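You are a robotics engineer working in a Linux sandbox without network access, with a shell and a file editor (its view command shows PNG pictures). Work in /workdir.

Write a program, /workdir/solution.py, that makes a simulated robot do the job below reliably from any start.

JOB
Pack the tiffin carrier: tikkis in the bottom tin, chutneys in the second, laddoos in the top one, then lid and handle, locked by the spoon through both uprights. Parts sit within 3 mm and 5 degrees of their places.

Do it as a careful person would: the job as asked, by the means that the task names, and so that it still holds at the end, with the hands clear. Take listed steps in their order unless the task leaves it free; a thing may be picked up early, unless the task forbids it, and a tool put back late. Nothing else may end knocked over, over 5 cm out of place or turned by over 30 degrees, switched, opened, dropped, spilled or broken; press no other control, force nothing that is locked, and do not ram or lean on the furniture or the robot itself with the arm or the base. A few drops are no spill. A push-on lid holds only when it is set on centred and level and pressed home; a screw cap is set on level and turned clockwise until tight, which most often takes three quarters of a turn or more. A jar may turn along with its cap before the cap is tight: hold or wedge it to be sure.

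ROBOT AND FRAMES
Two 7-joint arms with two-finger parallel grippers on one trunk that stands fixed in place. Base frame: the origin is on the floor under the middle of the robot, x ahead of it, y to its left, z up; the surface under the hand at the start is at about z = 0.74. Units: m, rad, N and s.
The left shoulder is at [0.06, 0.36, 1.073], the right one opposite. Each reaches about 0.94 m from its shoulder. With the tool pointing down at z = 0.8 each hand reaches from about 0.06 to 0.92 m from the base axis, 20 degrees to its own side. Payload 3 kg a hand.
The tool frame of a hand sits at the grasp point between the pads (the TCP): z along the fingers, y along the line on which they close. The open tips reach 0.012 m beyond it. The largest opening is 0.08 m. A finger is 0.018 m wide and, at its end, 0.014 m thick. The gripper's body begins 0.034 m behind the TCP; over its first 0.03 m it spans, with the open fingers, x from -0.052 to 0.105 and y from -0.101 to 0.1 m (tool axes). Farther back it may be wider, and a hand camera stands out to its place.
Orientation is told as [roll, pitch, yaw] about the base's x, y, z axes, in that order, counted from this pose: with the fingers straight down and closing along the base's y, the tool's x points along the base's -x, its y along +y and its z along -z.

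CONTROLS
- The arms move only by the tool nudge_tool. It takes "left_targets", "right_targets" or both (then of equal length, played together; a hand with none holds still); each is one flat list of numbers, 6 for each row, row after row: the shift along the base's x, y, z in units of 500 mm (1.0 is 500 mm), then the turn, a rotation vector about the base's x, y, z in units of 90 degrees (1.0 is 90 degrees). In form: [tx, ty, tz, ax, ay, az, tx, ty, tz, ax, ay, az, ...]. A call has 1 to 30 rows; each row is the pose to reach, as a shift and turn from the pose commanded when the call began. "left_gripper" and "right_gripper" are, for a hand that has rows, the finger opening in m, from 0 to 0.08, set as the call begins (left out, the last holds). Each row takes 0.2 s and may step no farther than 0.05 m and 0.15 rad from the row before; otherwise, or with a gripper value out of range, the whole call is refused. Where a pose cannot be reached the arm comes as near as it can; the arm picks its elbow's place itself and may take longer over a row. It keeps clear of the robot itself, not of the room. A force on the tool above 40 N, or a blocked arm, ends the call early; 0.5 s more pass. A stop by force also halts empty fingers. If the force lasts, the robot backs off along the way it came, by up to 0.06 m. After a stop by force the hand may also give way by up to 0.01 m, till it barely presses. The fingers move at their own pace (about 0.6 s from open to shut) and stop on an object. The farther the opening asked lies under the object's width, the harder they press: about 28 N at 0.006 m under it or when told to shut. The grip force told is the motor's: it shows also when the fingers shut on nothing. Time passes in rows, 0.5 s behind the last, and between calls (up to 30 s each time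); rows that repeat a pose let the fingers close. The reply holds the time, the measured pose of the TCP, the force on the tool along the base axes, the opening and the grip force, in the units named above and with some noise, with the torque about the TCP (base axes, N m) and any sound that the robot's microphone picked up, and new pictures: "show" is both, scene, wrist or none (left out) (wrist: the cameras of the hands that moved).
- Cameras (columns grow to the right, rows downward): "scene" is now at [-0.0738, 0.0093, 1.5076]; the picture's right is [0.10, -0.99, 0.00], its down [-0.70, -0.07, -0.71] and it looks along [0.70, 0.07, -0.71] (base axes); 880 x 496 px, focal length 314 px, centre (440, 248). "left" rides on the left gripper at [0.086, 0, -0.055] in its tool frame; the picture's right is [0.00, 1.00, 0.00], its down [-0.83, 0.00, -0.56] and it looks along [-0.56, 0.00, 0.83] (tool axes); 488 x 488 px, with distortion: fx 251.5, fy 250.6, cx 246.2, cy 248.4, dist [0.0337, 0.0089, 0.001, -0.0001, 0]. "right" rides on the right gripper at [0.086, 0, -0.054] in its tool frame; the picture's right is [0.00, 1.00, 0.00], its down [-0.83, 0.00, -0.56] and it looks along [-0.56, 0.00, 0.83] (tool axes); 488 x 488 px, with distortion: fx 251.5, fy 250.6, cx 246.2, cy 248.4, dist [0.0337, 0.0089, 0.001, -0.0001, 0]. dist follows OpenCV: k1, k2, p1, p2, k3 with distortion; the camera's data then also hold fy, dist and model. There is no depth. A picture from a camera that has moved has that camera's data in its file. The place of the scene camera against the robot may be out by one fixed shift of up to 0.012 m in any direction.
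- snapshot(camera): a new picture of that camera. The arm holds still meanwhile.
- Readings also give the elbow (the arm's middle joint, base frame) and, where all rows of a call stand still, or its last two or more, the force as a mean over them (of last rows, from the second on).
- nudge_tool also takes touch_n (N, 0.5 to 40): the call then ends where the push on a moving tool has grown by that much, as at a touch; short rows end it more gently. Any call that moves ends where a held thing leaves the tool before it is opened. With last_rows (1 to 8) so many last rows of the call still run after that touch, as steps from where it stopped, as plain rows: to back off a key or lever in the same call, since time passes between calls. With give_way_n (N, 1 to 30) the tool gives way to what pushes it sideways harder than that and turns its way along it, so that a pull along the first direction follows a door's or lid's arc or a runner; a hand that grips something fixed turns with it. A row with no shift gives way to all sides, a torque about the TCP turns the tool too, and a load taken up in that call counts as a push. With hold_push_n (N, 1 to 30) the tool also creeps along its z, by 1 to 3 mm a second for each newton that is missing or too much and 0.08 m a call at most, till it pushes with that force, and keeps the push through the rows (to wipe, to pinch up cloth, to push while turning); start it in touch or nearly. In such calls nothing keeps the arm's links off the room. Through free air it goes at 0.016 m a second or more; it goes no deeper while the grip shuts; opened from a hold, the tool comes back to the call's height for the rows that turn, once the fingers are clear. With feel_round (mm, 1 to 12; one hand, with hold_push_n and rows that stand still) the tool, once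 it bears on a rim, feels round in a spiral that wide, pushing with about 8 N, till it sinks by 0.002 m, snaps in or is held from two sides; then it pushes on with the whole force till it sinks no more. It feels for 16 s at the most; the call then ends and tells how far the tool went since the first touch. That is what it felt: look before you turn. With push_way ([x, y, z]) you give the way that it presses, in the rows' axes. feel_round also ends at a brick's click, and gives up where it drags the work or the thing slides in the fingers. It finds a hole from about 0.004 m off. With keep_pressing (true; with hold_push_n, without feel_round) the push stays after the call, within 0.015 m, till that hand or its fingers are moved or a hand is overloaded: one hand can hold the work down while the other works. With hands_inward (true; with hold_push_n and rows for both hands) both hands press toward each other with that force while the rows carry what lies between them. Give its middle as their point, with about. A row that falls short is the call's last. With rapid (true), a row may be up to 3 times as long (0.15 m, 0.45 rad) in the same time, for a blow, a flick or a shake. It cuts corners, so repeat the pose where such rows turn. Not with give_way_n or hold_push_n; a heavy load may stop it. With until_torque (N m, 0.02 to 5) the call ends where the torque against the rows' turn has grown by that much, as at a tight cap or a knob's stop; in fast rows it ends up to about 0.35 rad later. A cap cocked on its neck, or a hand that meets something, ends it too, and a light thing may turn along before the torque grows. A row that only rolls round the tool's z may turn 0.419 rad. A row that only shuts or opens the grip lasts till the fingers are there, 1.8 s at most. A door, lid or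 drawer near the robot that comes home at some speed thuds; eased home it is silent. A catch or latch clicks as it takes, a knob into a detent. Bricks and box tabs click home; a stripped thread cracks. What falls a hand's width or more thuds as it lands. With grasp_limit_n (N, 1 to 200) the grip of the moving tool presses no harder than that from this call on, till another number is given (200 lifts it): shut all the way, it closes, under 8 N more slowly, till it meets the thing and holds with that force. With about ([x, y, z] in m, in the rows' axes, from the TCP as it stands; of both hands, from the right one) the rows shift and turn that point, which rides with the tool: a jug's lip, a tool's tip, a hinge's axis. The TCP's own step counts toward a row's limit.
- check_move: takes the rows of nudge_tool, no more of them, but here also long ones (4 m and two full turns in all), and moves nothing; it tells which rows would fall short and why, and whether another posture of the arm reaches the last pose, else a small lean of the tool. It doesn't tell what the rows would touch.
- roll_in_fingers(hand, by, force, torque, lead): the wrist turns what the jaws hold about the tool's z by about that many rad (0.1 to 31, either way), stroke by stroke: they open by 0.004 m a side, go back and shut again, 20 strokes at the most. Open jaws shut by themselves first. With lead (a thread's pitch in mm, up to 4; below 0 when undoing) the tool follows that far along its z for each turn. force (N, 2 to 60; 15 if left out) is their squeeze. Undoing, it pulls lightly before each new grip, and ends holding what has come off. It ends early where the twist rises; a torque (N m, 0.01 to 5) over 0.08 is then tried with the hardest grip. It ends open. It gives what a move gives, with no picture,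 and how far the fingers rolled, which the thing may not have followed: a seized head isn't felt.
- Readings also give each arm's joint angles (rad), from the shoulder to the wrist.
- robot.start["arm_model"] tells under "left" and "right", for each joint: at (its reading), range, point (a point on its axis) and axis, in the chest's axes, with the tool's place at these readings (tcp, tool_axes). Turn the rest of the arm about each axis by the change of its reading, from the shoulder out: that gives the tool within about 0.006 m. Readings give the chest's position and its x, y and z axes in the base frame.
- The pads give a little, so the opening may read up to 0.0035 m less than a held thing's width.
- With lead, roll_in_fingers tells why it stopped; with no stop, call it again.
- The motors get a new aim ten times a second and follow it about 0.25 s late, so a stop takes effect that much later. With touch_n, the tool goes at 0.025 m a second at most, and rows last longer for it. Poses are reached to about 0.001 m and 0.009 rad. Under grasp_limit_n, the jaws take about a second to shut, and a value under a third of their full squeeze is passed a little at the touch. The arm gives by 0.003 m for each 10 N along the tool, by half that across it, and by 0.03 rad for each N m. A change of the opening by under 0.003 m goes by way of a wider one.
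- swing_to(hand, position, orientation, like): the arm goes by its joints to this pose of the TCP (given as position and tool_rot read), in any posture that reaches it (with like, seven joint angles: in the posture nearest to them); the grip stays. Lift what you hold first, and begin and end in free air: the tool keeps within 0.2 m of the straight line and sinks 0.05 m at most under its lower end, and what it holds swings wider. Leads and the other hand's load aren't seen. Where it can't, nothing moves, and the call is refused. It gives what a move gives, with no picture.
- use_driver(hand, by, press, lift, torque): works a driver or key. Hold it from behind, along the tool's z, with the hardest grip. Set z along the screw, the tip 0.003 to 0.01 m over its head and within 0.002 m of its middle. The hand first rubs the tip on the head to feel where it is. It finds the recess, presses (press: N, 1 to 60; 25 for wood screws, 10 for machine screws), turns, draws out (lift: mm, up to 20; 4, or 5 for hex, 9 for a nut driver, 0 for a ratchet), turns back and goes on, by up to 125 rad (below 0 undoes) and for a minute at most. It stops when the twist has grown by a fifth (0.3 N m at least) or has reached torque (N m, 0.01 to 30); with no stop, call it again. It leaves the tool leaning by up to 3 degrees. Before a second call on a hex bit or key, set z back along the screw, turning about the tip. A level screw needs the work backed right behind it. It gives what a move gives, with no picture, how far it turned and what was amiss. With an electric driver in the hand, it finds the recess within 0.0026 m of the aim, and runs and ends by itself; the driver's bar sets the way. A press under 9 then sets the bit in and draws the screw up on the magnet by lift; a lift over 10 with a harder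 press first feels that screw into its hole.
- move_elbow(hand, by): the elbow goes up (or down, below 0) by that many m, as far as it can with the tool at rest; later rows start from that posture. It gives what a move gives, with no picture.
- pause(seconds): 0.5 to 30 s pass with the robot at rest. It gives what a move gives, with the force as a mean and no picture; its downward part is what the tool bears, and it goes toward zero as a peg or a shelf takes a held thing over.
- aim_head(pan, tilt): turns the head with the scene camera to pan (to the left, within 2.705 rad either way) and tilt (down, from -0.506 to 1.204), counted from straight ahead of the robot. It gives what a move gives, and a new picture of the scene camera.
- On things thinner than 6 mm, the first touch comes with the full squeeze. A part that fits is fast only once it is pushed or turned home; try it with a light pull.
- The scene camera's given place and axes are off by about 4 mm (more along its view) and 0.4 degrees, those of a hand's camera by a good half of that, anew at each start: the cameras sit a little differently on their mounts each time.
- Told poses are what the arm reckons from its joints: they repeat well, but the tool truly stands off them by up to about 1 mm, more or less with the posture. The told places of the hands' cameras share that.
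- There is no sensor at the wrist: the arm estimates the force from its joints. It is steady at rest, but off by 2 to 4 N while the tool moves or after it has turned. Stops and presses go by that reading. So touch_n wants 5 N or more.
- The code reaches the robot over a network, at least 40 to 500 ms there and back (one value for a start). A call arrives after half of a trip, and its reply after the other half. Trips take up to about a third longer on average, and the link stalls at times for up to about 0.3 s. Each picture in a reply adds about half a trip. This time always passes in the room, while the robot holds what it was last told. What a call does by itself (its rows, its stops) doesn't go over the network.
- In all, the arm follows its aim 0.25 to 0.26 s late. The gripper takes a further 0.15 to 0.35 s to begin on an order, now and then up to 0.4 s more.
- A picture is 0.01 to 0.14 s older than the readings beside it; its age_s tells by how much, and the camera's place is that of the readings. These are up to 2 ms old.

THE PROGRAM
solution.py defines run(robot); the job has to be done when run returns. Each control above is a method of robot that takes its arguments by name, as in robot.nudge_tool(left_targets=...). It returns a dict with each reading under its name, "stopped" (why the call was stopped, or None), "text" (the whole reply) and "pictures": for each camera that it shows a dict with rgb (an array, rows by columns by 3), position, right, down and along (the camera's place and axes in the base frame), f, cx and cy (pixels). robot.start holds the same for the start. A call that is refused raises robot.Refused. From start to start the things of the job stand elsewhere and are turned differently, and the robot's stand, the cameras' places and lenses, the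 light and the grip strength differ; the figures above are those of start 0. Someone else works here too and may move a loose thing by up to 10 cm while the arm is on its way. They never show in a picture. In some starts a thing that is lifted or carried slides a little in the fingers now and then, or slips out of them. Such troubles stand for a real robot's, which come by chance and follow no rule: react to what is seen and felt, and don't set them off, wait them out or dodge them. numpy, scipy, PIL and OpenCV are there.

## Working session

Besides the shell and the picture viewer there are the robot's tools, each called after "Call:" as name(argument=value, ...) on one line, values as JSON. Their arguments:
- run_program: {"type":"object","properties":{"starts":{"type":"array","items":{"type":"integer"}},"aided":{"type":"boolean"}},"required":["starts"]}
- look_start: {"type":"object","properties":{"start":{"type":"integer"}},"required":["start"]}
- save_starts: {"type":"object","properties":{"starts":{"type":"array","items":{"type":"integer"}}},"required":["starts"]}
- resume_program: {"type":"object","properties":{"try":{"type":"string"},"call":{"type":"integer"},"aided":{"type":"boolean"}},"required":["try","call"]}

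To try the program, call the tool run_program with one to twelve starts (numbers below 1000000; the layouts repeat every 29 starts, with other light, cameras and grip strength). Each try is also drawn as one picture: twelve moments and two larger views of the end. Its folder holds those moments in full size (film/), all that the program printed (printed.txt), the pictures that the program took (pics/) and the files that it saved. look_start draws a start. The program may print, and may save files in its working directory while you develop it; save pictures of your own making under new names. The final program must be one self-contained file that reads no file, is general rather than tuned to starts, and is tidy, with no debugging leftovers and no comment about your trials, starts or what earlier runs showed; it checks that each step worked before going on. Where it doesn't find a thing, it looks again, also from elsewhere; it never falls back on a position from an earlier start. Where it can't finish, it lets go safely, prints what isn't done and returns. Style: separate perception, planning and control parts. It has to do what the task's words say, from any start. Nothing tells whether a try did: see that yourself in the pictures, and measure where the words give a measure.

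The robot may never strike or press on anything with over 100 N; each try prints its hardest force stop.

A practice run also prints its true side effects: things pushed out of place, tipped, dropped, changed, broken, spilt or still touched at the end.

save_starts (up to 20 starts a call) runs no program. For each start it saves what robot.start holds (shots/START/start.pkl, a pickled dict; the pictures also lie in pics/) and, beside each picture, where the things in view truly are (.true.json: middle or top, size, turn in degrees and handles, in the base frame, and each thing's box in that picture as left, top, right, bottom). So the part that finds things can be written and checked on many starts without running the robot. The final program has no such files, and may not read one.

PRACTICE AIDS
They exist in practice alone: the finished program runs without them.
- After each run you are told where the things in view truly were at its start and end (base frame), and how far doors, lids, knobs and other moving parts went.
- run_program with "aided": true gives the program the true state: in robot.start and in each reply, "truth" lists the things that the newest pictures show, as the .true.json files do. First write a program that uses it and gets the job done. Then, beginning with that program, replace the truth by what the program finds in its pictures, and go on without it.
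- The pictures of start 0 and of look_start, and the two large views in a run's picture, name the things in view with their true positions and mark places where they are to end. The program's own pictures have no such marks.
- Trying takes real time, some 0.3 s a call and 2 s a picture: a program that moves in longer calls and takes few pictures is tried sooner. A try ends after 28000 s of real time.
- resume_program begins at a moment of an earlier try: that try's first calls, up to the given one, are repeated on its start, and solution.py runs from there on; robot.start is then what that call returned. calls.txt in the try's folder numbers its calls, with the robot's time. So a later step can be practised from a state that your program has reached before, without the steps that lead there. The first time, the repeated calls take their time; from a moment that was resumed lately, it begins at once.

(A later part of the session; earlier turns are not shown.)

```bash
cd /workdir && cat src/40_find.py
```

```text
# ============================================================================
# Perception: finding the things
# ============================================================================

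CELL, MAP_ORIGIN, MAP_SIZE = 0.002, np.array([0.36, -0.66]), (400, 768)
MAP_POINTS = np.dstack([MAP_ORIGIN + CELL * np.dstack(np.indices(MAP_SIZE)), np.zeros(MAP_SIZE)])


def cells_of(points, finer=1):
    """Index of the table map's cell under each point; the map's border stands for beyond."""
    return tuple(((points[..., k] - MAP_ORIGIN[k]) * (finer / CELL) + 0.5).astype(int)
                 .clip(0, finer * MAP_SIZE[k] - 1) for k in (0, 1))


def peaks(scores, count, apart):
    """The highest cells of a table map that lie apart, each with its place and score."""
    scores = scores.astype(np.float32)
    for _ in range(count):
        cell = np.unravel_index(scores.argmax(), MAP_SIZE)
        yield cell, MAP_ORIGIN + CELL * np.array(cell), scores[cell]
        cv2.circle(scores, (int(cell[1]), int(cell[0])), round(apart / CELL), -1e9, -1)


class Overlay:
    """Several views laid over one another on level planes, to search the whole table."""

    def __init__(self, views):
        self.views, self._spectra = views, {}

    def spectrum(self, z):
        """Fourier transform of the views' edges on a plane, as doubled-angle complex numbers."""
        if z not in self._spectra:
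            field, voters = np.zeros(MAP_SIZE, np.complex64), np.zeros(MAP_SIZE, np.float32)
            for view in self.views:
                strength, rays = view.edge_rays()
                if view.eye[2] > z + 0.05:
                    a, b = view.eye + rays * ((z - view.eye[2]) / rays[..., 2:])
                    way = (b - a) @ [1, 1j, 0]
                    np.add.at(field, cells_of((a + b) / 2), strength * (way / abs(way)) ** 2
                              * np.minimum(abs(way) / CELL, 1))
                    voters += np.kron(view.shows(MAP_POINTS[4::8, 4::8] + z * Z), np.ones((8, 8), bool))
            field[[0, -1]] = field[:, [0, -1]] = 0
            field = ndimage.gaussian_filter(field, 0.9) / (voters + 1.5)
            self._spectra[z] = fft.fft2(field)
        return self._spectra[z]

    def search(self, shape, heights, yaws=(0.0,), count=4, where=True):
        """The level poses at which a shape's level edges are best borne out."""
        edges = shape.edges(np.array([-1.0, 0.0, 50.0]))
        edges = edges[np.abs(edges[:, 5]) < 0.1]
        layers = np.rint(edges[:, 2] / 0.003).astype(int)
        best, choice = np.zeros(MAP_SIZE), np.zeros((*MAP_SIZE, 2))
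        for yaw in yaws:
            turned = moved_edges(level_pose((0, 0, 0), yaw), edges)
            stencils = {}
            for layer in set(layers):
                part, stencil = turned[layers == layer], np.zeros(MAP_SIZE, np.complex64)
                np.add.at(stencil, tuple(np.rint(part[:, :2] / CELL).astype(int).T),
                          (part[:, 3:5] @ [1, 1j]) ** 2)
                stencils[layer] = fft.fft2(stencil).conj()
            for z in heights:
                scores = fft.ifft2(sum(self.spectrum(round(z + 0.003 * layer, 3)) * stencil
                                       for layer, stencil in stencils.items())).real
                choice[scores > best] = z, yaw
                best = np.maximum(best, scores)
        return [level_pose((*place, choice[cell][0]), choice[cell][1])
                for cell, place, _ in peaks(best * where, count, 0.06)]

    def patches(self, tint, z, count):
        """Middles of the patches that have a colour in many of the views that show them."""
        votes, voters = np.zeros(MAP_SIZE), np.zeros(MAP_SIZE)
        for view in self.views:
            pixels = cv2.resize(view.project(MAP_POINTS[2::5, 1::3] + z * Z), MAP_SIZE[::-1])
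            free = view.sample(view.free, pixels) / 255
            votes += free * view.sample(view.tinted(tint).rgb[..., 0], pixels) / 255
            voters += free
        solid = (votes > 0.3 * np.maximum(voters, 2)).astype(np.uint8)
        depth = cv2.GaussianBlur(cv2.distanceTransform(solid, cv2.DIST_L2, 5), (0, 0), 1) * CELL
        return [np.array([*place, z]) for _, place, size in peaks(depth, count, 0.028) if size > 0.007]


def spread_of(shift=0.01, height=0.005, tilt=0.1, yaw=0.2):
    return [shift, shift, height, tilt, tilt, yaw]


FLAT = spread_of(height=1e-5, tilt=1e-5)


def away_from(things, distance):
    """Mask of the table map's cells that are at least that far from the things."""
    places = MAP_POINTS[..., :2]
    return np.all([norm(places - thing.position[:2]) > distance for thing in things], 0)


def nearest_views(views, point, count, blockers=()):
    showing = [view for view in views if view.shows(point[None], blockers)[0]]
    return sorted(showing, key=lambda view: norm(view.eye - point))[:count]


def best_fit(shape, poses, views, spread, blockers=()):
    """The best of the fits that begin at the given poses."""
    views = [view.tinted(shape.tint) for view in views]
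    fits = [fit_edges(shape.edges, pose, views, spread, blockers=blockers) for pose in poses]
    return max(fits, key=lambda fit: fit.support * fit.count / (fit.count + 20))


def leanings(pose, angle, count=6):
    """The pose, and the pose leaning by an angle to all sides."""
    return [pose] + [stepped(pose, np.r_[0, 0, 0, angle * heading(2 * np.pi * k / count)])
                     for k in range(count)]


def pick_apart(found, counts, apart, least):
    """Turns the best (shape, fit) pairs into things: so many of a shape, none in another's place."""
    things = []
    for shape, fit in sorted(found, key=lambda pair: -pair[1].support):
        if (fit.support > least and fit.count > 30
                and sum(thing.shape is shape for thing in things) < counts[shape]
                and all(norm(thing.position - fit.pose[:3, 3]) > apart for thing in things)):
            things.append(Thing(shape, fit.pose))
            things[-1].fit = fit  # DBG
    return things


def seat(frame, level):
    """Where the tin of a level, or the lid at level 3, belongs in the frame."""
    return frame.pose @ make_pose((0, 0, FRAME_FLOOR + level * TIN_PITCH))


def fit_vessel(shape, pose, views, blockers=()):
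    """A tin or the lid near a pose, upright or leaning."""
    grid = pose_grid(pose, x=(0.009, 0.003), y=(0.009, 0.003), z=(0.012, 0.004),
                     rx=(10 * DEG, 5 * DEG), ry=(10 * DEG, 5 * DEG))
    starts = distinct(rank_poses(shape.edges, grid, views, most=60), 3, 0.006)
    return best_fit(shape, [pose, *starts], views, spread_of(), blockers)


def find_carrier(overlay):
    """The frame, known by its uprights, and what is stacked in it."""
    found = []
    for level, shape in enumerate([FRAME, TIN, TIN, TIN, LID], -1):
        z = TABLE_Z + (FRAME_FLOOR + level * TIN_PITCH if level >= 0 else 0)
        for pose in overlay.search(shape, [z], count=3 if level < 1 else 1):
            hidden = [Thing(TIN, shifted(pose, -k * TIN_PITCH * Z))
                      for k in range(shape is LID, level + 1)]
            views = nearest_views(overlay.views, pose[:3, 3], 8)
            start = level_pose((*pose[:2, 3], TABLE_Z), 90 * DEG)
            start = rank_poses(UPRIGHTS, pose_grid(start, rz=(90 * DEG, 1.5 * DEG)), views)[0]
            frame = best_fit(FRAME, [start], views, FLAT, hidden)
            posts = fit_edges(UPRIGHTS, frame.pose, views, FLAT, (2,), hidden)
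            if posts.support < 0.3:
                continue
            top = frame if level < 0 else fit_vessel(shape, pose, views)
            if -0.004 < top.pose[2, 3] - z < 0.015:
                found.append((posts.support * top.support, level, frame.pose, Thing(shape, top.pose)))
    if not found:
        return None, []
    _, level, pose, top = max(found, key=lambda entry: entry[0])
    frame = Thing(FRAME, pose)
    frame.found = [(round(f[0], 2), f[1]) for f in found]  # DBG
    return frame, [Thing(TIN, seat(frame, k)) for k in range(level)] + [top] * (level >= 0)


def find_vessels(overlay, counts, known):
    """The tins and the lid that stand about."""
    found = []
    for shape in (TIN, LID):
        for pose in overlay.search(shape, ticks(TABLE_Z, MAT_Z, 0.007), count=2 + counts[shape],
                                   where=away_from(known, 0.1)) if counts[shape] else []:
            fit = fit_vessel(shape, pose, nearest_views(overlay.views, pose[:3, 3], 6), known)
            if TABLE_Z - 0.004 < fit.pose[2, 3] < MAT_Z + 0.008:
                found.append((shape, fit))
    return pick_apart(found, counts, 0.1, 0.4)


def find_furnishings(overlay, known):
    """The two mats, and the card that stands behind them."""
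    things, yaws = [], np.arange(-30, 31) * DEG
    ahead = MAP_POINTS[..., 0]
    for _ in MATS:
        poses = overlay.search(MATS[0], [TABLE_Z], yaws, 6,
                               away_from(things, 0.35) & (ahead > 0.6) & (ahead < 0.9))
        found = [(shape, best_fit(shape, [pose @ make_pose(y * Y) for pose in poses for y in ys],
                                  overlay.views, FLAT, known))
                 for shape, ys in zip(MATS, [(0,), (-0.01, 0.01)])]
        things += pick_apart(found, dict.fromkeys(MATS, 1), 1.0, 0.35)
    poses = [rank_poses(CARD.edges, pose_grid(pose, x=(0.009, 0.003), y=(0.15, 0.003)), overlay.views)[0]
             for pose in overlay.search(CARD, [TABLE_Z], yaws, 4, ahead > 0.89)]
    return things + pick_apart([(CARD, best_fit(CARD, poses, overlay.views, FLAT, known))],
                               {CARD: 1}, 0, 0.3)


def find_tool(overlay, shape, heights, known):
    """The handle or the spoon, lying about level at one of the heights."""
    yaws = np.arange(0, 360 if shape is SPOON else 180, 1.5) * DEG
    fits = [best_fit(shape, [pose], nearest_views(overlay.views, pose[:3, 3], 6), spread_of(tilt=0.02), known)
            for pose in overlay.search(shape, heights, yaws, 4)]
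    return pick_apart([(shape, fit) for fit in fits], {shape: 1}, 0, 0.6)


def find_food(overlay, counts, z, known, where=lambda place: True):
    """Pieces of food that rest at about that height."""
    found = []
    for tint in dict.fromkeys(shape.tint for shape in counts):
        shapes = [shape for shape in counts if shape.tint == tint]
        above = 0.014 if tint == "orange" else 0.028
        for place in filter(where, overlay.patches(tint, z + above, 6 * len(shapes))):
            views = nearest_views(overlay.views, place, 5, known)
            for shape in shapes:
                tinted = [view.tinted(tint) for view in views]
                grid = pose_grid(level_pose((*place[:2], z + shape.height / 2)),
                                 x=(0.012, 0.003), y=(0.012, 0.003), z=(0.009, 0.003))
                start = rank_poses(shape.edges, grid, tinted, 2.0, known, 30)[0]
                fit = best_fit(shape, leanings(start, (65 if shape is LADDOO else 25) * DEG),
                               views, spread_of(tilt=0.3, yaw=1e-3), known)
                if abs(fit.pose[2, 3] - start[2, 3]) < 0.012:
                    found.append((shape, fit))
    return pick_apart(found, counts, 0.022, 0.45)


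def follow(thing, views, blockers, spread, reach=0.009):
    """Finds a thing again near where it was. Tells whether it is there."""
    tinted = [view.tinted(thing.shape.tint) for view in views]
    grid = pose_grid(thing.pose, x=(reach, 0.0015), y=(reach, 0.0015))
    start = rank_poses(thing.shape.edges, grid, tinted, blockers=blockers)[0]
    fit = best_fit(thing.shape, [thing.pose, start], views, spread, blockers)
    print("follow", thing.shape.name, (step_between(thing.pose, fit.pose) * 1e3).round(1), round(fit.support, 2), fit.count)  # DBG
    if fit.support < 0.4 or fit.count < 12:
        return False
    thing.pose = fit.pose
    return True


def fit_in_hand(shape, in_hand, view, spread, **spans):
    """Where a held thing is in the tool frame, or None if the hand's camera doesn't show it."""
    back, views = inverse(in_hand), [view.tinted(shape.tint)]

    def model(eye):
        return moved_edges(in_hand, shape.edges(apply(back, eye)))

    starts = distinct(rank_poses(model, pose_grid(view.tool, **spans), views, 2.0), 3, 0.003)
    fit = max((fit_edges(model, start, views, spread) for start in [view.tool, *starts]),
              key=lambda fit: fit.support)
    print("in hand", shape.name, (step_between(np.eye(4), inverse(view.tool) @ fit.pose) * 1e3).round(1), round(fit.support, 2), fit.count)  # DBG
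    return inverse(view.tool) @ fit.pose @ in_hand if fit.support > 0.25 else None


def levelled(pose, z=None):
    position = pose[:3, 3] if z is None else (*pose[:2, 3], z)
    return make_pose(position, turn_onto(pose[:3, 2], Z) @ pose[:3, :3])


class Scene:
    """Everything on the table: the carrier as far as it is built, and what lies about."""

    def __init__(self, views, furnishings=()):
        overlay = Overlay(views)
        self.furnishings, self.loose, self.packed = list(furnishings), [], []
        self.frame, self.stack = find_carrier(overlay)
        if self.frame is None:
            return
        begun = len(self.stack)
        self.loose += find_vessels(overlay, {TIN: max(0, 3 - begun), LID: begun < 4}, self.things)
        self.furnishings = self.furnishings or find_furnishings(overlay, self.things)
        if self.stack and not self.is_seated(self.stack[-1], begun - 1):
            self.loose.insert(0, self.stack.pop())
        blockers = self.blockers()
        wanted = {shape: len(places) for menu in MENU[max(0, begun - 1):]
                  for shape, places in menu.items()}
        if 0 < begun == len(self.stack) < 4:
            self.count_packed(overlay)
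        self.loose += find_food(overlay, wanted, TABLE_Z + 0.007, blockers, lambda place: (
            not self.stack or norm(place[:2] - self.frame.position[:2]) > TIN_RADIUS))
        for shape in (HANDLE, SPOON):
            self.loose += find_tool(overlay, shape, [REST_Z], blockers)
        for thing in self.loose:
            self.rest(thing)

    @property
    def things(self):
        return [self.frame, *self.stack, *self.packed, *self.loose, *self.furnishings]

    def besides(self, *left_out):
        return [thing for thing in self.things if thing not in left_out]

    def blockers(self, thing=None):
        """What may hide a thing from a camera."""
        return [other for other in self.besides(thing) if other.shape not in MATS and (
            thing is None or flat_distance(thing.pose, other.pose) < 0.17)]

    def floor_z(self, points):
        """The height of the table or the mat under points."""
        points = np.asarray(points) * (1, 1, 0) + (TABLE_Z + 0.001) * Z
        covered = [mat.hides(100 * Z, points) for mat in self.furnishings if mat.shape in MATS]
        return np.where(np.any(covered, 0), MAT_Z, TABLE_Z)

    def rest(self, thing):
        """Levels a thing's pose where the thing must be lying flat on what is under it."""
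        shape = thing.shape
        if isinstance(shape, FoodShape):
            floors = self.floor_z(thing.position + revolved([(0, 0), (shape.radius - 0.003, 0)]))
            z = floors[0] + shape.height / 2
            if (floors[0] == floors.max() and abs(thing.position[2] - z) < 0.005
                    and tilt_of(thing.pose) < (40 if shape is LADDOO else 18) * DEG):
                thing.pose = levelled(thing.pose, z)
        elif tilt_of(thing.pose) < 3 * DEG:
            z = min((TABLE_Z, MAT_Z, REST_Z), key=lambda z: abs(z - thing.position[2]))
            thing.pose = levelled(thing.pose, z if abs(z - thing.position[2]) < 0.003 else None)

    def is_seated(self, vessel, level):
        step = step_between(seat(self.frame, level), vessel.pose)
        print("seated?", level, (step[:3] * 1e3).round(1), round(tilt_of(vessel.pose) / DEG, 1))  # DBG
        return norm(step[:2]) < 0.004 and step[2] < 0.0025 and tilt_of(vessel.pose) < 1.6 * DEG

    def count_packed(self, overlay):
        """Finds the food in the top tin."""
        tin, self.packed = self.stack[-1], []
        wanted = {shape: len(places) for shape, places in MENU[len(self.stack) - 1].items()}
        self.packed = find_food(overlay, wanted, tin.position[2] + TIN_FLOOR, [self.frame, tin],
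                                lambda place: norm(place[:2] - tin.position[:2]) < TIN_RADIUS)
```

```bash
cd /workdir && cat src/50_plan.py
```

```text
# ============================================================================
# Planning: room and reach
# ============================================================================

SHOULDERS = {"left": np.array([0.06, 0.36, 1.073]), "right": np.array([0.06, -0.36, 1.073])}
MIDDLE_TWIST = {"left": -45 * DEG, "right": 45 * DEG}
CARRY_Z = 0.822
MARGINS = np.array([1, 2, 3, 5, 8, 12, 22])  # sideways clearances, in mm
MARGIN_COSTS = np.array([6, 3.7, 2.2, 1, 0.4, 0.1, 0])
LIFT_COST = 400


def tapered(spacing, *sections):
    """Points on the end and sides of a block whose sections are (z, x from, x to, y from, y to)."""
    def slab(z, x0, x1, y0, y1, filled=False):
        points = Box((x0, y0, z), (x1, y1, z)).skin(spacing)
        rim = np.isin(points[:, 0], (x0, x1)) | np.isin(points[:, 1], (y0, y1))
        return np.unique(points[rim | filled], axis=0)

    return np.vstack([slab(*sections[0], filled=True)] + [
        slab(*section) for a, b in zip(sections, sections[1:])
        for section in np.linspace(a, b, len(ticks(b[0], a[0], spacing)))[1:]])


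FINGER = tapered(0.003, (0.012, -0.009, 0.009, 0, 0.014), (-0.004, -0.009, 0.009, 0, 0.015),
                 (-0.025, -0.0105, 0.0105, 0, 0.0264), (-0.034, -0.0105, 0.0105, 0, 0.0264))
HAND_BODY = np.vstack([
    tapered(0.005, (-0.0335, -0.016, 0.016, -0.099, 0.099), (-0.038, -0.020, 0.020, -0.103, 0.103),
            (-0.107, -0.027, 0.027, -0.103, 0.103)),
    tapered(0.005, *[(z, -0.054, -0.028, -0.018, 0.018) for z in (-0.043, -0.082)]),  # drive
    tapered(0.005, *[(z, 0.071, 0.109, -0.023, 0.023) for z in (-0.046, -0.082)]),  # camera
    tapered(0.005, *[(z, 0.028, 0.075, -0.012, 0.012) for z in (-0.066, -0.09)]),  # its stalk
    tapered(0.005, *[(z, -0.040, 0.040, 0.02, 0.089) for z in (-0.110, -0.145)]),  # wrist's bulge
    Cup(0.047, -0.17, -0.107, -0.107).skin(0.005)])


def hand_points(opening):
    """Points on the hand, in the tool frame."""
    finger = FINGER + opening / 2 * Y
    return np.vstack([finger, finger * (1, -1, 1), HAND_BODY])


def twist_of(side, tools):
    """How far the last joint is from the middle of its range, roughly."""
    yaw = np.arctan2(-tools[..., 1, 0] - tools[..., 0, 1], tools[..., 1, 1] - tools[..., 0, 0])
    return wrap(yaw - bearing(tools[..., :3, 3] - SHOULDERS[side]) - MIDDLE_TWIST[side])


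def wrist_of(side, tools):
    """The middle of the wrist and the axis that it bends about."""
    axis = tools[..., :3, 2]
    behind = tools[..., :3, 3] - 0.207 * axis
    hinge = unit(np.cross(axis, SHOULDERS[side] - behind))
    return behind + 0.088 * np.cross(hinge, axis), hinge


def posture_cost(side, tools):
    """0 for a comfortable pose, more near the arm's limits, infinite beyond them."""
    to_wrist = wrist_of(side, tools)[0] - SHOULDERS[side]
    strains = np.array([(norm(to_wrist) - 0.66) / 0.048, (0.42 - norm(to_wrist)) / 0.15,
                        (abs(twist_of(side, tools)) - 120 * DEG) / (32 * DEG),
                        (-0.2 - (unit(to_wrist) * tools[..., :3, 2]).sum(-1)) / 0.3]).clip(0)
    return np.where(strains.max(0) > 1, np.inf, 3 * (strains ** 2).sum(0)
                    + 0.05 * abs(twist_of(side, tools) + MIDDLE_TWIST[side]))


class Relief:
    """The height of what stands on the table, per square mm, widened by each of the margins."""

    def __init__(self, things):
        heights = np.full(2 * np.array(MAP_SIZE), TABLE_Z, np.float32)
        for thing in things:
            skin = thing.skin()
            np.maximum.at(heights, cells_of(skin, 2), skin[:, 2].astype(np.float32))
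        layers = []
        for step in np.diff(MARGINS, prepend=0):
            disc = norm(np.dstack(np.mgrid[-step:step + 1, -step:step + 1])) <= step + 0.45
            layers.append(heights := cv2.dilate(heights, disc.astype(np.uint8)))
        self.layers = np.dstack(layers)

    def heights(self, points):
        return self.layers[cells_of(points, 2)]

    def lifts(self, side, tools, points):
        """Per tool pose and margin: how far a hand with these points must rise to be clear."""
        points = points @ tools[:, :3, :3].transpose(0, 2, 1) + tools[:, None, :3, 3]
        wrist, hinge = wrist_of(side, tools)
        barrel = np.stack([wrist + along * hinge + across * np.cross(hinge, Z) - 0.056 * Z
                           for along in np.linspace(-0.1, 0.1, 7) for across in (-0.02, 0.02)], 1)
        return np.maximum((self.heights(points) - points[..., 2:].astype(np.float32)).max(1) + 0.0012,
                          (self.heights(barrel)[..., -1:] - barrel[..., 2:]).max(1))

    def cheapest(self, side, tools, points, most_lift):
        """Of several tool poses the best: its cost, the lift that it needs, and its index."""
        costs, lifts = posture_cost(side, tools), np.zeros(len(tools))
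        totals = costs.copy()
        for thinning, count in [(29, len(tools)), (5, 48), (1, 16)]:
            order = np.argsort(totals)
            kept = order[:count][np.isfinite(totals[order[:count]])]
            totals[:] = np.inf
            if len(kept):
                needed = self.lifts(side, tools[kept], points[::thinning]).clip(0)
                prices = np.where(needed > most_lift, np.inf, MARGIN_COSTS + LIFT_COST * needed)
                totals[kept] = costs[kept] + prices.min(1)
                lifts[kept] = needed[np.arange(len(kept)), prices.argmin(1)]
        return totals.min(), lifts[totals.argmin()], totals.argmin()

    def gate(self, side, tool, points):
        """The roomiest pose a little above a tight one, to come and go by."""
        offsets = revolved([(0, 0.055), (0.004, 0.055), (0.008, 0.055)], 0.005)
        gates = np.array([shifted(tool, offset) for offset in offsets])
        return gates[(self.lifts(side, gates, points) <= 0).sum(1).argmax()]

    def route(self, side, start, goal, points):
        """A path that rises from the start, passes over everything and comes down on the goal."""
        stops = [start, goal]
        twist = twist_of(side, goal) - twist_of(side, start)
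        twist += wrap(bearing(goal[:3, 3] - SHOULDERS[side]) - bearing(start[:3, 3] - SHOULDERS[side]))
        if abs(twist) > 2.4:
            upright = turn(twist / 2 * Z) @ turn_onto(start[:3, 2], -Z) @ start[:3, :3]
            stops.insert(1, make_pose((start[:3, 3] + goal[:3, 3]) / 2, upright))
        path = [start] + [blend(a, b, share) for a, b in zip(stops, stops[1:])
                          for share in np.linspace(0, 1, 21)[1:]]
        needed = [tool[2, 3] + max(0, lift + 0.015, CARRY_Z - apply(tool, points)[:, 2].min())
                  for tool, lift in zip(path, self.lifts(side, np.array(path), points[::3])[:, -1])]
        needed = ndimage.maximum_filter1d(needed, 3)
        needed = np.minimum(np.maximum.accumulate(needed), np.maximum.accumulate(needed[::-1])[::-1])
        return [shifted(tool, (z - tool[2, 3]) * Z) for tool, z in zip(path, needed)] + [goal]


# ============================================================================
# Planning: grips
# ============================================================================

ALL_SPINS = np.arange(0, 360, 3) * DEG


class Grip:
    """A way to hold a shape: the spot on it, where on the pads that lies, and the hand's lean."""

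    def __init__(self, spot, width, pad=(0, 0, 0), yaw=0, pitch=0, roll=0, spins=ALL_SPINS,
                 force=200, room=0.016, slack=0.0, cost=0.0):
        lean = turn(yaw * DEG * Z) @ turn(roll * DEG * X) @ turn(pitch * DEG * Y)
        self.tool = make_pose(spot, lean @ TOOL_DOWN) @ make_pose(-np.array(pad))
        self.width, self.spins, self.force, self.slack = width, spins, force, slack
        self.opening, self.release = width + room, width + 0.004
        self.cost = cost + (np.hypot(pitch, roll) / 25) ** 2


def food_grips(shape, height, depth, pitches, offsets=(0,)):
    return [Grip((0, 0, height), 2 * shape.radius, (offset * np.sign(pitch), 0, depth), pitch=pitch,
                 force=10, room=room, slack=0.002, cost=cost + 300 * offset)
            for pitch in pitches for offset in offsets for room, cost in [(0.016, 0), (0.007, 2)]]


def rim_grips(height, depth):
    return [Grip((0, TIN_WALL / 2 - TIN_RADIUS, height - depth), TIN_WALL, pitch=pitch, room=0.014)
            for pitch in (0, -10, 10, -20, 20, -30, 30)]


GRIPS = {
    TIKKI: food_grips(TIKKI, 0.0, 0.005, (0, -11, -14, -17, -20, -30, 11, 14, 17, 20, 30),
                      (0, 0.003)),
    LADDOO: food_grips(LADDOO, 0.0, 0.005, np.arange(-45, 46, 9)),
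    MINT: food_grips(MINT, 0.012, 0.006, np.arange(-40, 41, 8)),
    TAMARIND: food_grips(TAMARIND, 0.012, 0.006, np.arange(-40, 41, 8)),
    TIN: rim_grips(TIN_HEIGHT, 0.008),
    LID: rim_grips(LID_HEIGHT, -0.004),
    FRAME: [Grip((UPRIGHT_X, 0, 0.146), 0.0025, yaw=yaw, pitch=pitch, spins=(0, np.pi), room=0.02)
            for yaw in (-90, 90) for pitch in (0, -15, 15, -30, 30)],
}


def spun(pose, spins):
    """A pose turned about its own z, by one angle or by each of several."""
    turns = np.tile(np.eye(4), np.shape(spins) + (1, 1))
    turns[..., :3, :3] = turn(np.multiply.outer(spins, Z))
    return pose @ turns


class Transfer:
    """How one hand moves one thing: the grip, the thing's spin at both ends, and lifts."""

    def __init__(self, cost, side, grip, spin, raised, goal, goal_spin, drop):
        self.cost, self.side, self.grip, self.spin, self.raised = cost, side, grip, spin, raised
        self.goal, self.goal_spin, self.drop = goal, goal_spin, drop


def plan_transfer(relief, thing, goals, most_drop=0.0, sides=("right", "left")):
    """The cheapest way to bring a thing to one of the goal poses, or None."""
    best = None
    for grip in sorted(GRIPS[thing.shape], key=lambda grip: grip.cost):
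        taking, leaving = hand_points(grip.opening), hand_points(grip.release)
        holds = spun(np.eye(4), grip.spins) @ grip.tool
        for side in sides:
            cost = grip.cost + 0.7 * sides.index(side)
            if best and cost >= best.cost:
                continue
            take, raised, first = relief.cheapest(side, thing.pose @ holds, taking, grip.slack)
            if take == np.inf or best and cost + take >= best.cost:
                continue
            ends = np.vstack([shifted(goal, raised * Z) @ holds for goal in goals])
            leave, drop, last = relief.cheapest(side, ends, leaving, most_drop)
            if cost + take + leave < (best.cost if best else np.inf):
                best = Transfer(cost + take + leave, side, grip, grip.spins[first], raised,
                                last // len(holds), grip.spins[last % len(holds)], drop)
    return best


# ============================================================================
# Planning: places
# ============================================================================

def free_distance(things):
    """Per cell of the table map: how far the nearest of the things is."""
    free = np.ones(MAP_SIZE, np.uint8)
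    for thing in things:
        free[cells_of(thing.skin())] = 0
    return cv2.distanceTransform(free, cv2.DIST_L2, 5) * CELL


def working_area(scene, inset):
    """Mask of the table map's cells on the mats or between them, that far in from their ends."""
    corners = np.vstack([mat.skin()[::500] for mat in scene.furnishings if mat.shape in MATS])
    area = np.zeros(MAP_SIZE, np.uint8)
    cv2.fillConvexPoly(area, cv2.convexHull(np.int32(cells_of(corners)).T[:, ::-1].copy()), 1)
    return cv2.distanceTransform(area, cv2.DIST_L2, 5) * CELL > inset


def frame_stand(scene):
    """Where the empty frame should stand for both arms to work at it, or None if it does."""
    frame = scene.frame
    beside_mats, beside_things = (free_distance(things) - 0.072
                                  for things in (scene.furnishings, scene.loose))
    far = np.max([norm(MAP_POINTS[..., :2] - shoulder[:2]) for shoulder in SHOULDERS.values()], 0)
    costs = (far.clip(0.68) + 3 * (0.015 - beside_mats).clip(0) + (0.04 - beside_things).clip(0)
             + 0.1 * norm(MAP_POINTS[..., :2] - frame.position[:2]))
    askew = wrap(bearing(frame.pose[:3, 0]) - 90 * DEG, np.pi)
    allowed = (beside_mats > 0.006) & (beside_things > 0.012) & working_area(scene, 0.05)
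    _, place, merit = next(peaks(np.where(allowed, -costs, -9), 1, 0.01))
    if merit == -9 or abs(askew) < 15 * DEG and costs[cells_of(frame.position)] + merit < 0.03:
        return None
    return level_pose((*place, TABLE_Z), 90 * DEG)


def parking_places(scene, thing):
    """Free, flat places near a thing, where it can be stood upright and gripped anew."""
    others = [other for other in scene.besides(thing) if other.shape not in MATS]
    floors = scene.floor_z(MAP_POINTS)
    flat = ndimage.maximum_filter(floors, 35) == ndimage.minimum_filter(floors, 35)
    far = np.max([norm(MAP_POINTS[..., :2] - shoulder[:2]) for shoulder in SHOULDERS.values()], 0)
    merits = 3 * free_distance(others).clip(0, 0.06) + free_distance([scene.frame]).clip(0, 0.1) - far
    allowed = flat & working_area(scene, 0.005) & (free_distance(others) > thing.shape.radius + 0.01)
    return [level_pose((*place, floors[cell] + thing.shape.height / 2))
            for cell, place, merit in peaks(np.where(allowed, merits, -9), 2, 0.04) if merit > -9]


def food_places(scene, shape):
    """The places of a kind of food in the top tin."""
    level = len(scene.stack) - 1
    floor = seat(scene.frame, level)
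    floor[:2, 3] = scene.stack[-1].position[:2]
    return [floor @ make_pose((*place, TIN_FLOOR + shape.height / 2)) for place in MENU[level][shape]]
```

```bash
cd /workdir && cat src/60_control.py src/70_job.py
```

```text
# ============================================================================
# Control
# ============================================================================

class Trouble(Exception):
    """A step did not go as planned; the job looks again and tries anew."""


def timed_legs(path, stride):
    """Cuts a path at its corners into legs of rows that speed up and slow down gently."""
    points = path[:1]
    for pose in path[1:]:
        if np.abs(step_between(points[-1], pose)).max() > 5e-5:
            points.append(pose)
    if len(points) == 1:
        return [points]
    steps = np.array([step_between(a, b) for a, b in zip(points, points[1:])])
    steps /= np.repeat([stride, 0.135], 3)
    marks = np.r_[0, np.cumsum(np.maximum(norm(steps[:, :3]), norm(steps[:, 3:])))]
    corners = marks[np.r_[True, (unit(steps[1:]) * unit(steps[:-1])).sum(1) < 0.4, True]]
    cuts = np.unique(np.concatenate([ticks(a, b, 19) for a, b in zip(corners, corners[1:])]))
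    legs = []
    for begin, length in zip(cuts, np.diff(cuts)):
        rows = np.arange(np.ceil(length + min(2, 2 * length)))
        speeds = np.minimum(3, np.minimum(rows + 1, len(rows) - rows))
        places = np.interp(begin + length * np.cumsum(speeds) / speeds.sum(), marks,
                           np.arange(len(points)))
        legs.append([blend(points[k], points[k + 1], place - k) for k, place in
                     zip(np.minimum(places.astype(int), len(points) - 2), places)])
    return legs


class Rig:
    """The robot, its latest readings and its two arms."""

    def __init__(self, robot):
        self.robot, self.readings = robot, dict(robot.start)
        self.arms = {side: Arm(self, side) for side in ("left", "right")}
        self.left, self.right = self.arms.values()

    def call(self, control, **arguments):
        try:
            reply = getattr(self.robot, control)(**arguments)
        except self.robot.Refused as refusal:
            raise Trouble(f"{control} was refused: {refusal}") from refusal
        self.readings.update(reply)
        return reply

    def other(self, arm):
        return self.right if arm is self.left else self.left

    def nudge(self, rows, **options):
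        """Plays rows of poses on one arm or both. Gives why that stopped early, or None."""
        count = max(map(len, rows.values()))
        for arm, poses in rows.items():
            steps = [step_between(arm.pose, pose) for pose in (poses + poses[-1:] * count)[:count]]
            options[arm.side + "_targets"] = (steps / np.repeat([0.5, np.pi / 2], 3)).ravel().tolist()
        return self.call("nudge_tool", **options)["stopped"]

    def go_both(self, goals):
        """Moves both arms straight through free air."""
        legs = {arm: timed_legs([arm.pose, goal], 0.045) for arm, goal in goals.items()}
        for k in range(max(map(len, legs.values()))):
            stopped = self.nudge({arm: own[k] + own[k][-1:] for arm, own in legs.items() if k < len(own)})
            if stopped:
                raise Trouble(f"the arms were stopped: {stopped}")


class Arm:
    """One arm with its gripper and camera."""

    def __init__(self, rig, side):
        self.rig, self.side = rig, side
        self.mount = inverse(self.pose) @ camera_pose(rig.readings["pictures"][side])
        self.mount_error = np.zeros(6)

    def reading(self, name):
        return np.array(self.rig.readings[f"{self.side}_{name}"], float)

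    @property
    def pose(self):
        attitude = Rotation.from_euler("xyz", self.reading("tool_rot")).as_matrix()
        return make_pose(self.reading("position"), attitude @ TOOL_DOWN)

    @property
    def opening(self):
        return float(self.reading("width"))

    def look(self):
        picture = self.rig.call("snapshot", camera=self.side)["pictures"][self.side]
        view = View(picture, camera_pose(picture) @ inverse(self.mount), self.opening)
        view.correct(self.mount_error)
        return view

    def play(self, path, stride, dwell=0, **options):
        """Follows a path in as few calls as it can. Gives why that stopped early, or None."""
        calls = []
        for leg in timed_legs([self.pose, *path], stride):
            if calls and len(calls[-1]) + len(leg) <= 22:
                calls[-1] += leg
            else:
                calls.append(leg)
        calls[-1] += calls[-1][-1:] * dwell
        for rows in calls:
            if stopped := self.rig.nudge({self: rows}, **options):
                return stopped
        return None

    def miss(self, goal):
        """How far the tool is from a pose; a turn counts by what it moves 0.1 m away."""
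        step = step_between(self.pose, goal)
        return max(norm(step[:3]), 0.1 * norm(step[3:]))

    def go(self, *path, stride=0.04, opening=None):
        """Follows a path through free air, setting the fingers on the way."""
        options = {} if opening is None else {self.side + "_gripper": opening}
        if stopped := self.play(path, stride, dwell=1, **options):
            raise Trouble(f"the {self.side} arm was stopped: {stopped}")
        if self.miss(path[-1]) > 0.005:
            raise Trouble(f"the {self.side} arm fell {self.miss(path[-1]):.3f} m short")

    def settle(self, goal, within=0.0004):
        for _ in range(2):
            if self.miss(goal) > within:
                self.go(goal, stride=0.02)

    def feel(self, *path, touch=9):
        """Follows a path slowly until a touch. Gives how far from its end the tool stopped."""
        short = np.inf
        for _ in range(4):
            stopped = self.play(path, 0.04, touch_n=touch)
            before, short = short, norm(path[-1][:3, 3] - self.pose[:3, 3])
            if stopped: print("feel", round(short * 1e3, 1), stopped, self.reading("force"))  # DBG
            if stopped and "touch" not in stopped:
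                raise Trouble(f"the {self.side} arm was stopped: {stopped}")
            if not stopped or short < 0.0015 or before - short < 0.004:
                break
            path = [pose for pose in path if norm(pose[:3, 3] - path[-1][:3, 3]) < short]
            if norm(self.reading("force")) > 0.7 * touch:
                break
        return short

    def fingers(self, opening, force=200):
        self.rig.nudge({self: [self.pose]}, grasp_limit_n=force, **{self.side + "_gripper": opening})
        for _ in range(4):
            before = self.opening
            if abs(before - opening) < 0.001 or opening == 0 and self.reading("finger_force") > 5:
                break
            self.rig.call("pause", seconds=0.5)


# ============================================================================
# The job
# ============================================================================

SURVEY = [(0.56, 0.17, -0.32, 1.10), (0.56, 0.40, -0.10, 1.10), (0.56, 0.60, 0.12, 1.10),
          (0.68, 0.50, 0.0, 1.02), (0.68, 0.25, -0.22, 1.02)]  # x, left y, right y, z
RESTS = {"left": make_pose((0.50, 0.60, 1.08), TOOL_DOWN),
         "right": make_pose((0.50, -0.52, 1.08), TOOL_DOWN)}
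WIDE_OPEN = 0.08
LYING = spread_of(0.01, 0.0002, 0.01, 1e-3)


class Hold:
    """A thing in a hand."""

    def __init__(self, arm, thing, plan, in_hand):
        self.arm, self.thing, self.plan, self.in_hand = arm, thing, plan, in_hand

    def points(self):
        return np.vstack([hand_points(self.plan.grip.width),
                          apply(self.in_hand, self.thing.shape.skin[::7])])

    def tool_for(self, pose):
        return pose @ inverse(self.in_hand)

    def check(self, view=None):
        """Makes sure that the thing is still held, and measures how it lies in the fingers."""
        shape, width = self.thing.shape, self.plan.grip.width
        print("width", self.arm.opening, self.arm.reading("finger_force"), self.arm.reading("force"))  # DBG
        if not 0.75 * width - 0.0008 < self.arm.opening < width + 0.006:
            raise Trouble(f"the {shape.name} is not in the fingers")
        view = view or self.arm.look()
        if isinstance(shape, FoodShape):
            in_hand = fit_in_hand(shape, self.in_hand, view, [2e-4, 2e-4, 5e-4, 1e-3, 1e-3, 1e-3],
                                  x=(0.008, 0.002), z=(0.008, 0.002))
        else:
            in_hand = fit_in_hand(shape, self.in_hand, view, [2e-3, 1e-4, 2e-3, 0.01, 0.05, 0.002],
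                                  z=(0.006, 0.002), rx=(3 * DEG, 1.5 * DEG), ry=(9 * DEG, 1.5 * DEG))
        if in_hand is None:
            raise Trouble(f"the {shape.name} does not lie in the fingers as it should")
        self.in_hand, self.thing.pose = in_hand, view.tool @ in_hand


class Job:
    """Packs the carrier step by step, from whatever state it finds it in."""

    def __init__(self, robot):
        self.rig = Rig(robot)
        self.scene, self.hold, self.calibrated = None, None, False
        self.filled = 0

    # ---- looking

    def survey(self):
        """Looks over the whole table with both hands' cameras and finds everything anew."""
        views = {arm: [] for arm in self.rig.arms.values()}
        for x, *ys, z in SURVEY:
            self.rig.go_both({arm: make_pose((x, y, z), TOOL_DOWN) for arm, y in zip(views, ys)})
            for arm in views:
                views[arm].append(arm.look())
        if not self.calibrated:
            for arm in views:
                arm.mount_error = calibrate_mount(views[arm])
            self.calibrated = True
            __import__("pickle").dump({a.side: a.mount_error for a in views}, open("mount.pkl", "wb"))  # DBG
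        scene = Scene(sum(views.values(), []), self.scene.furnishings if self.scene else ())
        if scene.frame is None:
            raise Trouble("the frame is not to be seen")
        self.scene, self.filled = scene, max(self.filled, len(scene.stack) - 1)
        print("scene", [(t.shape.name, t.position.round(3).tolist(), round(tilt_of(t.pose) / DEG)) for t in scene.things])  # DBG

    def refind(self, thing, views, spread, also_hidden_by=()):
        blockers = [*self.scene.blockers(thing), *also_hidden_by]
        if not follow(thing, views, blockers, spread):
            raise Trouble(f"the {thing.shape.name} is not where it was")

    def refind_carrier(self, views):
        """Measures the frame and its top tin again; what they hold goes along."""
        scene = self.scene
        held = [self.hold.thing] if self.hold else []
        before = scene.frame.pose
        self.refind(scene.frame, views, spread_of(0.01, 0.0002, 1e-4, 0.05), held)
        for thing in scene.stack + scene.packed:
            thing.pose = scene.frame.pose @ inverse(before) @ thing.pose
        if scene.stack:
            self.refind(scene.stack[-1], views, spread_of(0.01, 0.0005, 0.003), held)

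    # ---- moving

    def travel(self, arm, goal, opening=None, stay_above=False):
        """Brings a hand, with what it holds, over everything to a pose or to above it."""
        hold = self.hold if self.hold and self.hold.arm is arm else None
        relief = Relief(self.scene.besides(hold and hold.thing))
        points = hold.points() if hold else hand_points(max(arm.opening, opening or 0))
        path = relief.route(arm.side, arm.pose, goal, points)
        arm.go(*path[:-1] if stay_above else path, opening=opening)

    def call_on(self, side):
        """Gives one arm the table; the other goes to its side."""
        arm = self.rig.arms[side]
        other = self.rig.other(arm)
        if other.miss(RESTS[other.side]) > 0.02:
            self.travel(other, RESTS[other.side], WIDE_OPEN)
        return arm

    def take(self, thing, plan):
        """Picks a thing up, after a last look at it."""
        arm, grip = self.call_on(plan.side), plan.grip
        print("take", thing.shape.name, plan.side, "cost", round(plan.cost, 1), "lean", round(tilt_of(grip.tool @ make_pose((0, 0, 0), TOOL_DOWN)) / DEG), "raised", plan.raised, "drop", plan.drop)  # DBG
        thing.pose = spun(thing.pose, plan.spin)
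        self.travel(arm, shifted(thing.pose @ grip.tool, 0.075 * Z), max(0.05, grip.opening))
        food = isinstance(thing.shape, FoodShape)
        self.refind(thing, [arm.look()], LYING if food else spread_of(0.01, 0.0005, 0.01, 0.05))
        tool = shifted(thing.pose @ grip.tool, plan.raised * Z)
        arm.go(shifted(tool, 0.032 * Z), opening=grip.opening)
        if arm.feel(tool) > 0.003:
            raise Trouble(f"the fingers met something on their way to the {thing.shape.name}")
        arm.settle(tool, 0.0007)
        self.hold = Hold(arm, thing, plan, inverse(tool) @ thing.pose)
        arm.fingers(0, grip.force)
        arm.go(shifted(tool, 0.03 * Z), stride=0.02)
        self.hold.check()
        return self.hold

    def let_go(self, *way_out):
        """Opens the fingers just enough and draws the hand back."""
        hold, self.hold = self.hold, None
        hold.thing.pose = hold.arm.pose @ hold.in_hand
        hold.arm.fingers(max(hold.plan.grip.release, 0.011))
        hold.arm.go(*way_out, stride=0.025)

    # ---- the steps

    def stand_frame(self):
        """Moves the empty frame to where both arms reach it, with its uprights left and right."""
        scene = self.scene
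        goal = frame_stand(scene)
        if goal is None:
            return
        plan = plan_transfer(Relief(scene.besides(scene.frame)), scene.frame, [goal])
        if plan is None:
            raise Trouble("no hand can move the frame")
        hold = self.take(scene.frame, plan)
        goal = spun(goal, plan.goal_spin)
        self.travel(hold.arm, hold.tool_for(shifted(goal, 0.025 * Z)))
        hold.check()
        hold.arm.feel(hold.tool_for(shifted(goal, 0.015 * Z)), hold.tool_for(shifted(goal, -0.001 * Z)))
        self.let_go(shifted(hold.arm.pose, 0.075 * Z))
        scene.frame.pose = level_pose((*scene.frame.position[:2], TABLE_Z), 90 * DEG)
        hold.arm.fingers(WIDE_OPEN)
        self.refind_carrier([hold.arm.look()])

    def stack_vessel(self, shape):
        """Lowers a tin, or the lid, between the uprights onto the stack."""
        scene, level = self.scene, len(self.scene.stack)
        plans = [(plan_transfer(Relief(scene.besides(thing)), thing, [seat(scene.frame, level)],
                                sides=("left", "right")), thing)
                 for thing in scene.loose if thing.shape is shape]
        if not any(plan for plan, _ in plans):
            raise Trouble(f"there is no {shape.name} in reach")
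        plan, vessel = min((pair for pair in plans if pair[0]), key=lambda pair: pair[0].cost)
        hold = self.take(vessel, plan)
        arm = hold.arm

        def over_seat(height):
            goal = spun(seat(scene.frame, level), plan.goal_spin)
            goal[:2, 3] = [scene.frame, *scene.stack][-1].position[:2]
            return hold.tool_for(shifted(goal, height * Z))

        clear = UPRIGHT_TOP - level * TIN_PITCH + 0.015
        aside = over_seat(clear) @ make_pose(hold.in_hand[:3, 3] * (0, 1.7, 0))
        self.travel(arm, aside)
        view = arm.look()
        hold.check(view)
        self.refind_carrier([view])
        arm.go(over_seat(clear))
        arm.settle(over_seat(clear))
        if arm.feel(over_seat(0.011)) > 0.002:
            raise Trouble(f"the {shape.name} caught on the uprights")
        hold.check()
        arm.settle(over_seat(0.009))
        short = arm.feel(over_seat(-0.001))
        print("short", short, arm.reading("force"), (step_between(over_seat(0), arm.pose) * 1e3).round(1))  # DBG
        self.let_go(shifted(arm.pose, 0.10 * Z))
        arm.fingers(WIDE_OPEN)
        view = arm.look()
        self.refind(vessel, [view], spread_of())
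        self.refind(scene.frame, [view], spread_of(0.01, 0.0002, 1e-4, 0.05))
        if not scene.is_seated(vessel, level):
            raise Trouble(f"the {shape.name} is not seated")
        scene.loose.remove(vessel)
        scene.stack.append(vessel)
        scene.packed = []

    def park(self, food):
        """Stands a piece of food upright in a free place, for a better grip."""
        scene = self.scene
        goals = parking_places(scene, food)
        plan = goals and plan_transfer(Relief(scene.besides(food)), food, goals, 0.004)
        if not plan:
            raise Trouble(f"no hand can get at the {food.shape.name}")
        hold = self.take(food, plan)
        goal = shifted(spun(goals[plan.goal], plan.goal_spin), (plan.drop + 0.001) * Z)
        self.travel(hold.arm, hold.tool_for(shifted(goal, 0.02 * Z)))
        hold.check()
        hold.arm.feel(hold.tool_for(goal))
        self.let_go(shifted(hold.arm.pose, 0.075 * Z))
        food.pose = goals[plan.goal]
        self.refind(food, [hold.arm.look()], LYING, 0.02)

    def pack(self, food):
        """Puts a piece of food in a free one of its places in the top tin."""
        scene = self.scene
        free = [k for k, place in enumerate(food_places(scene, food.shape))
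                if all(flat_distance(place, other.pose) > 0.025 for other in scene.packed)]
        for parked in (False, True):
            relief = Relief(scene.besides(food))
            plan = plan_transfer(relief, food, [food_places(scene, food.shape)[k] for k in free], 0.02)
            if parked or plan and plan.cost < 16:
                break
            self.park(food)
        if plan is None:
            raise Trouble(f"no hand can put the {food.shape.name} in its place")
        hold = self.take(food, plan)
        arm = hold.arm

        def place():
            return spun(food_places(scene, food.shape)[free[plan.goal]], plan.goal_spin)

        def way_in():
            tool = hold.tool_for(place())
            tool[2, 3] = max(tool[2, 3], (place() @ plan.grip.tool)[2, 3] + plan.raised + plan.drop)
            gate = Relief(scene.besides(food)).gate(arm.side, tool, hand_points(plan.grip.release))
            return gate, shifted(tool, 0.03 * Z), shifted(tool, 0.0005 * Z)

        self.travel(arm, shifted(way_in()[0], 0.04 * Z), stay_above=True)
        above = arm.pose
        view = arm.look()
        hold.check(view)
        self.refind_carrier([view])
        gate, over, tool = way_in()
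        arm.go(gate, stride=0.025)
        if arm.feel(over, tool) > 0.008:
            raise Trouble(f"the {food.shape.name} met something on its way into the tin")
        print("at", arm.reading("force"), (step_between(tool, arm.pose) * 1e3).round(1))  # DBG
        self.let_go(over, gate, make_pose((*gate[:2, 3], above[2, 3]), gate[:3, :3]))
        scene.loose.remove(food)
        scene.packed.append(food)
        food.pose = place()
        view = arm.look()
        self.refind_carrier([view])
        self.refind(food, [view], LYING)

    def fill_tin(self):
        scene = self.scene
        for shape, places in MENU[self.filled].items():
            for _ in range(len(places) - sum(food.shape is shape for food in scene.packed)):
                waiting = [food for food in scene.loose if food.shape is shape]
                if not waiting:
                    raise Trouble(f"a {shape.name} is not to be seen")
                self.pack(min(waiting, key=lambda food: food.position[1]))
        self.filled += 1

    def carry_on(self):
        self.survey()
        if not self.scene.stack:
            self.stand_frame()
        while len(self.scene.stack) < 4:
            if self.filled < len(self.scene.stack):
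                self.fill_tin()
            self.stack_vessel(TIN if self.filled < 3 else LID)


def run(robot):
    np.set_printoptions(suppress=True, linewidth=200)  # DBG
    job = Job(robot)
    try:
        job.carry_on()
    except Trouble as trouble:
        print(f"Trouble: {trouble}")
```

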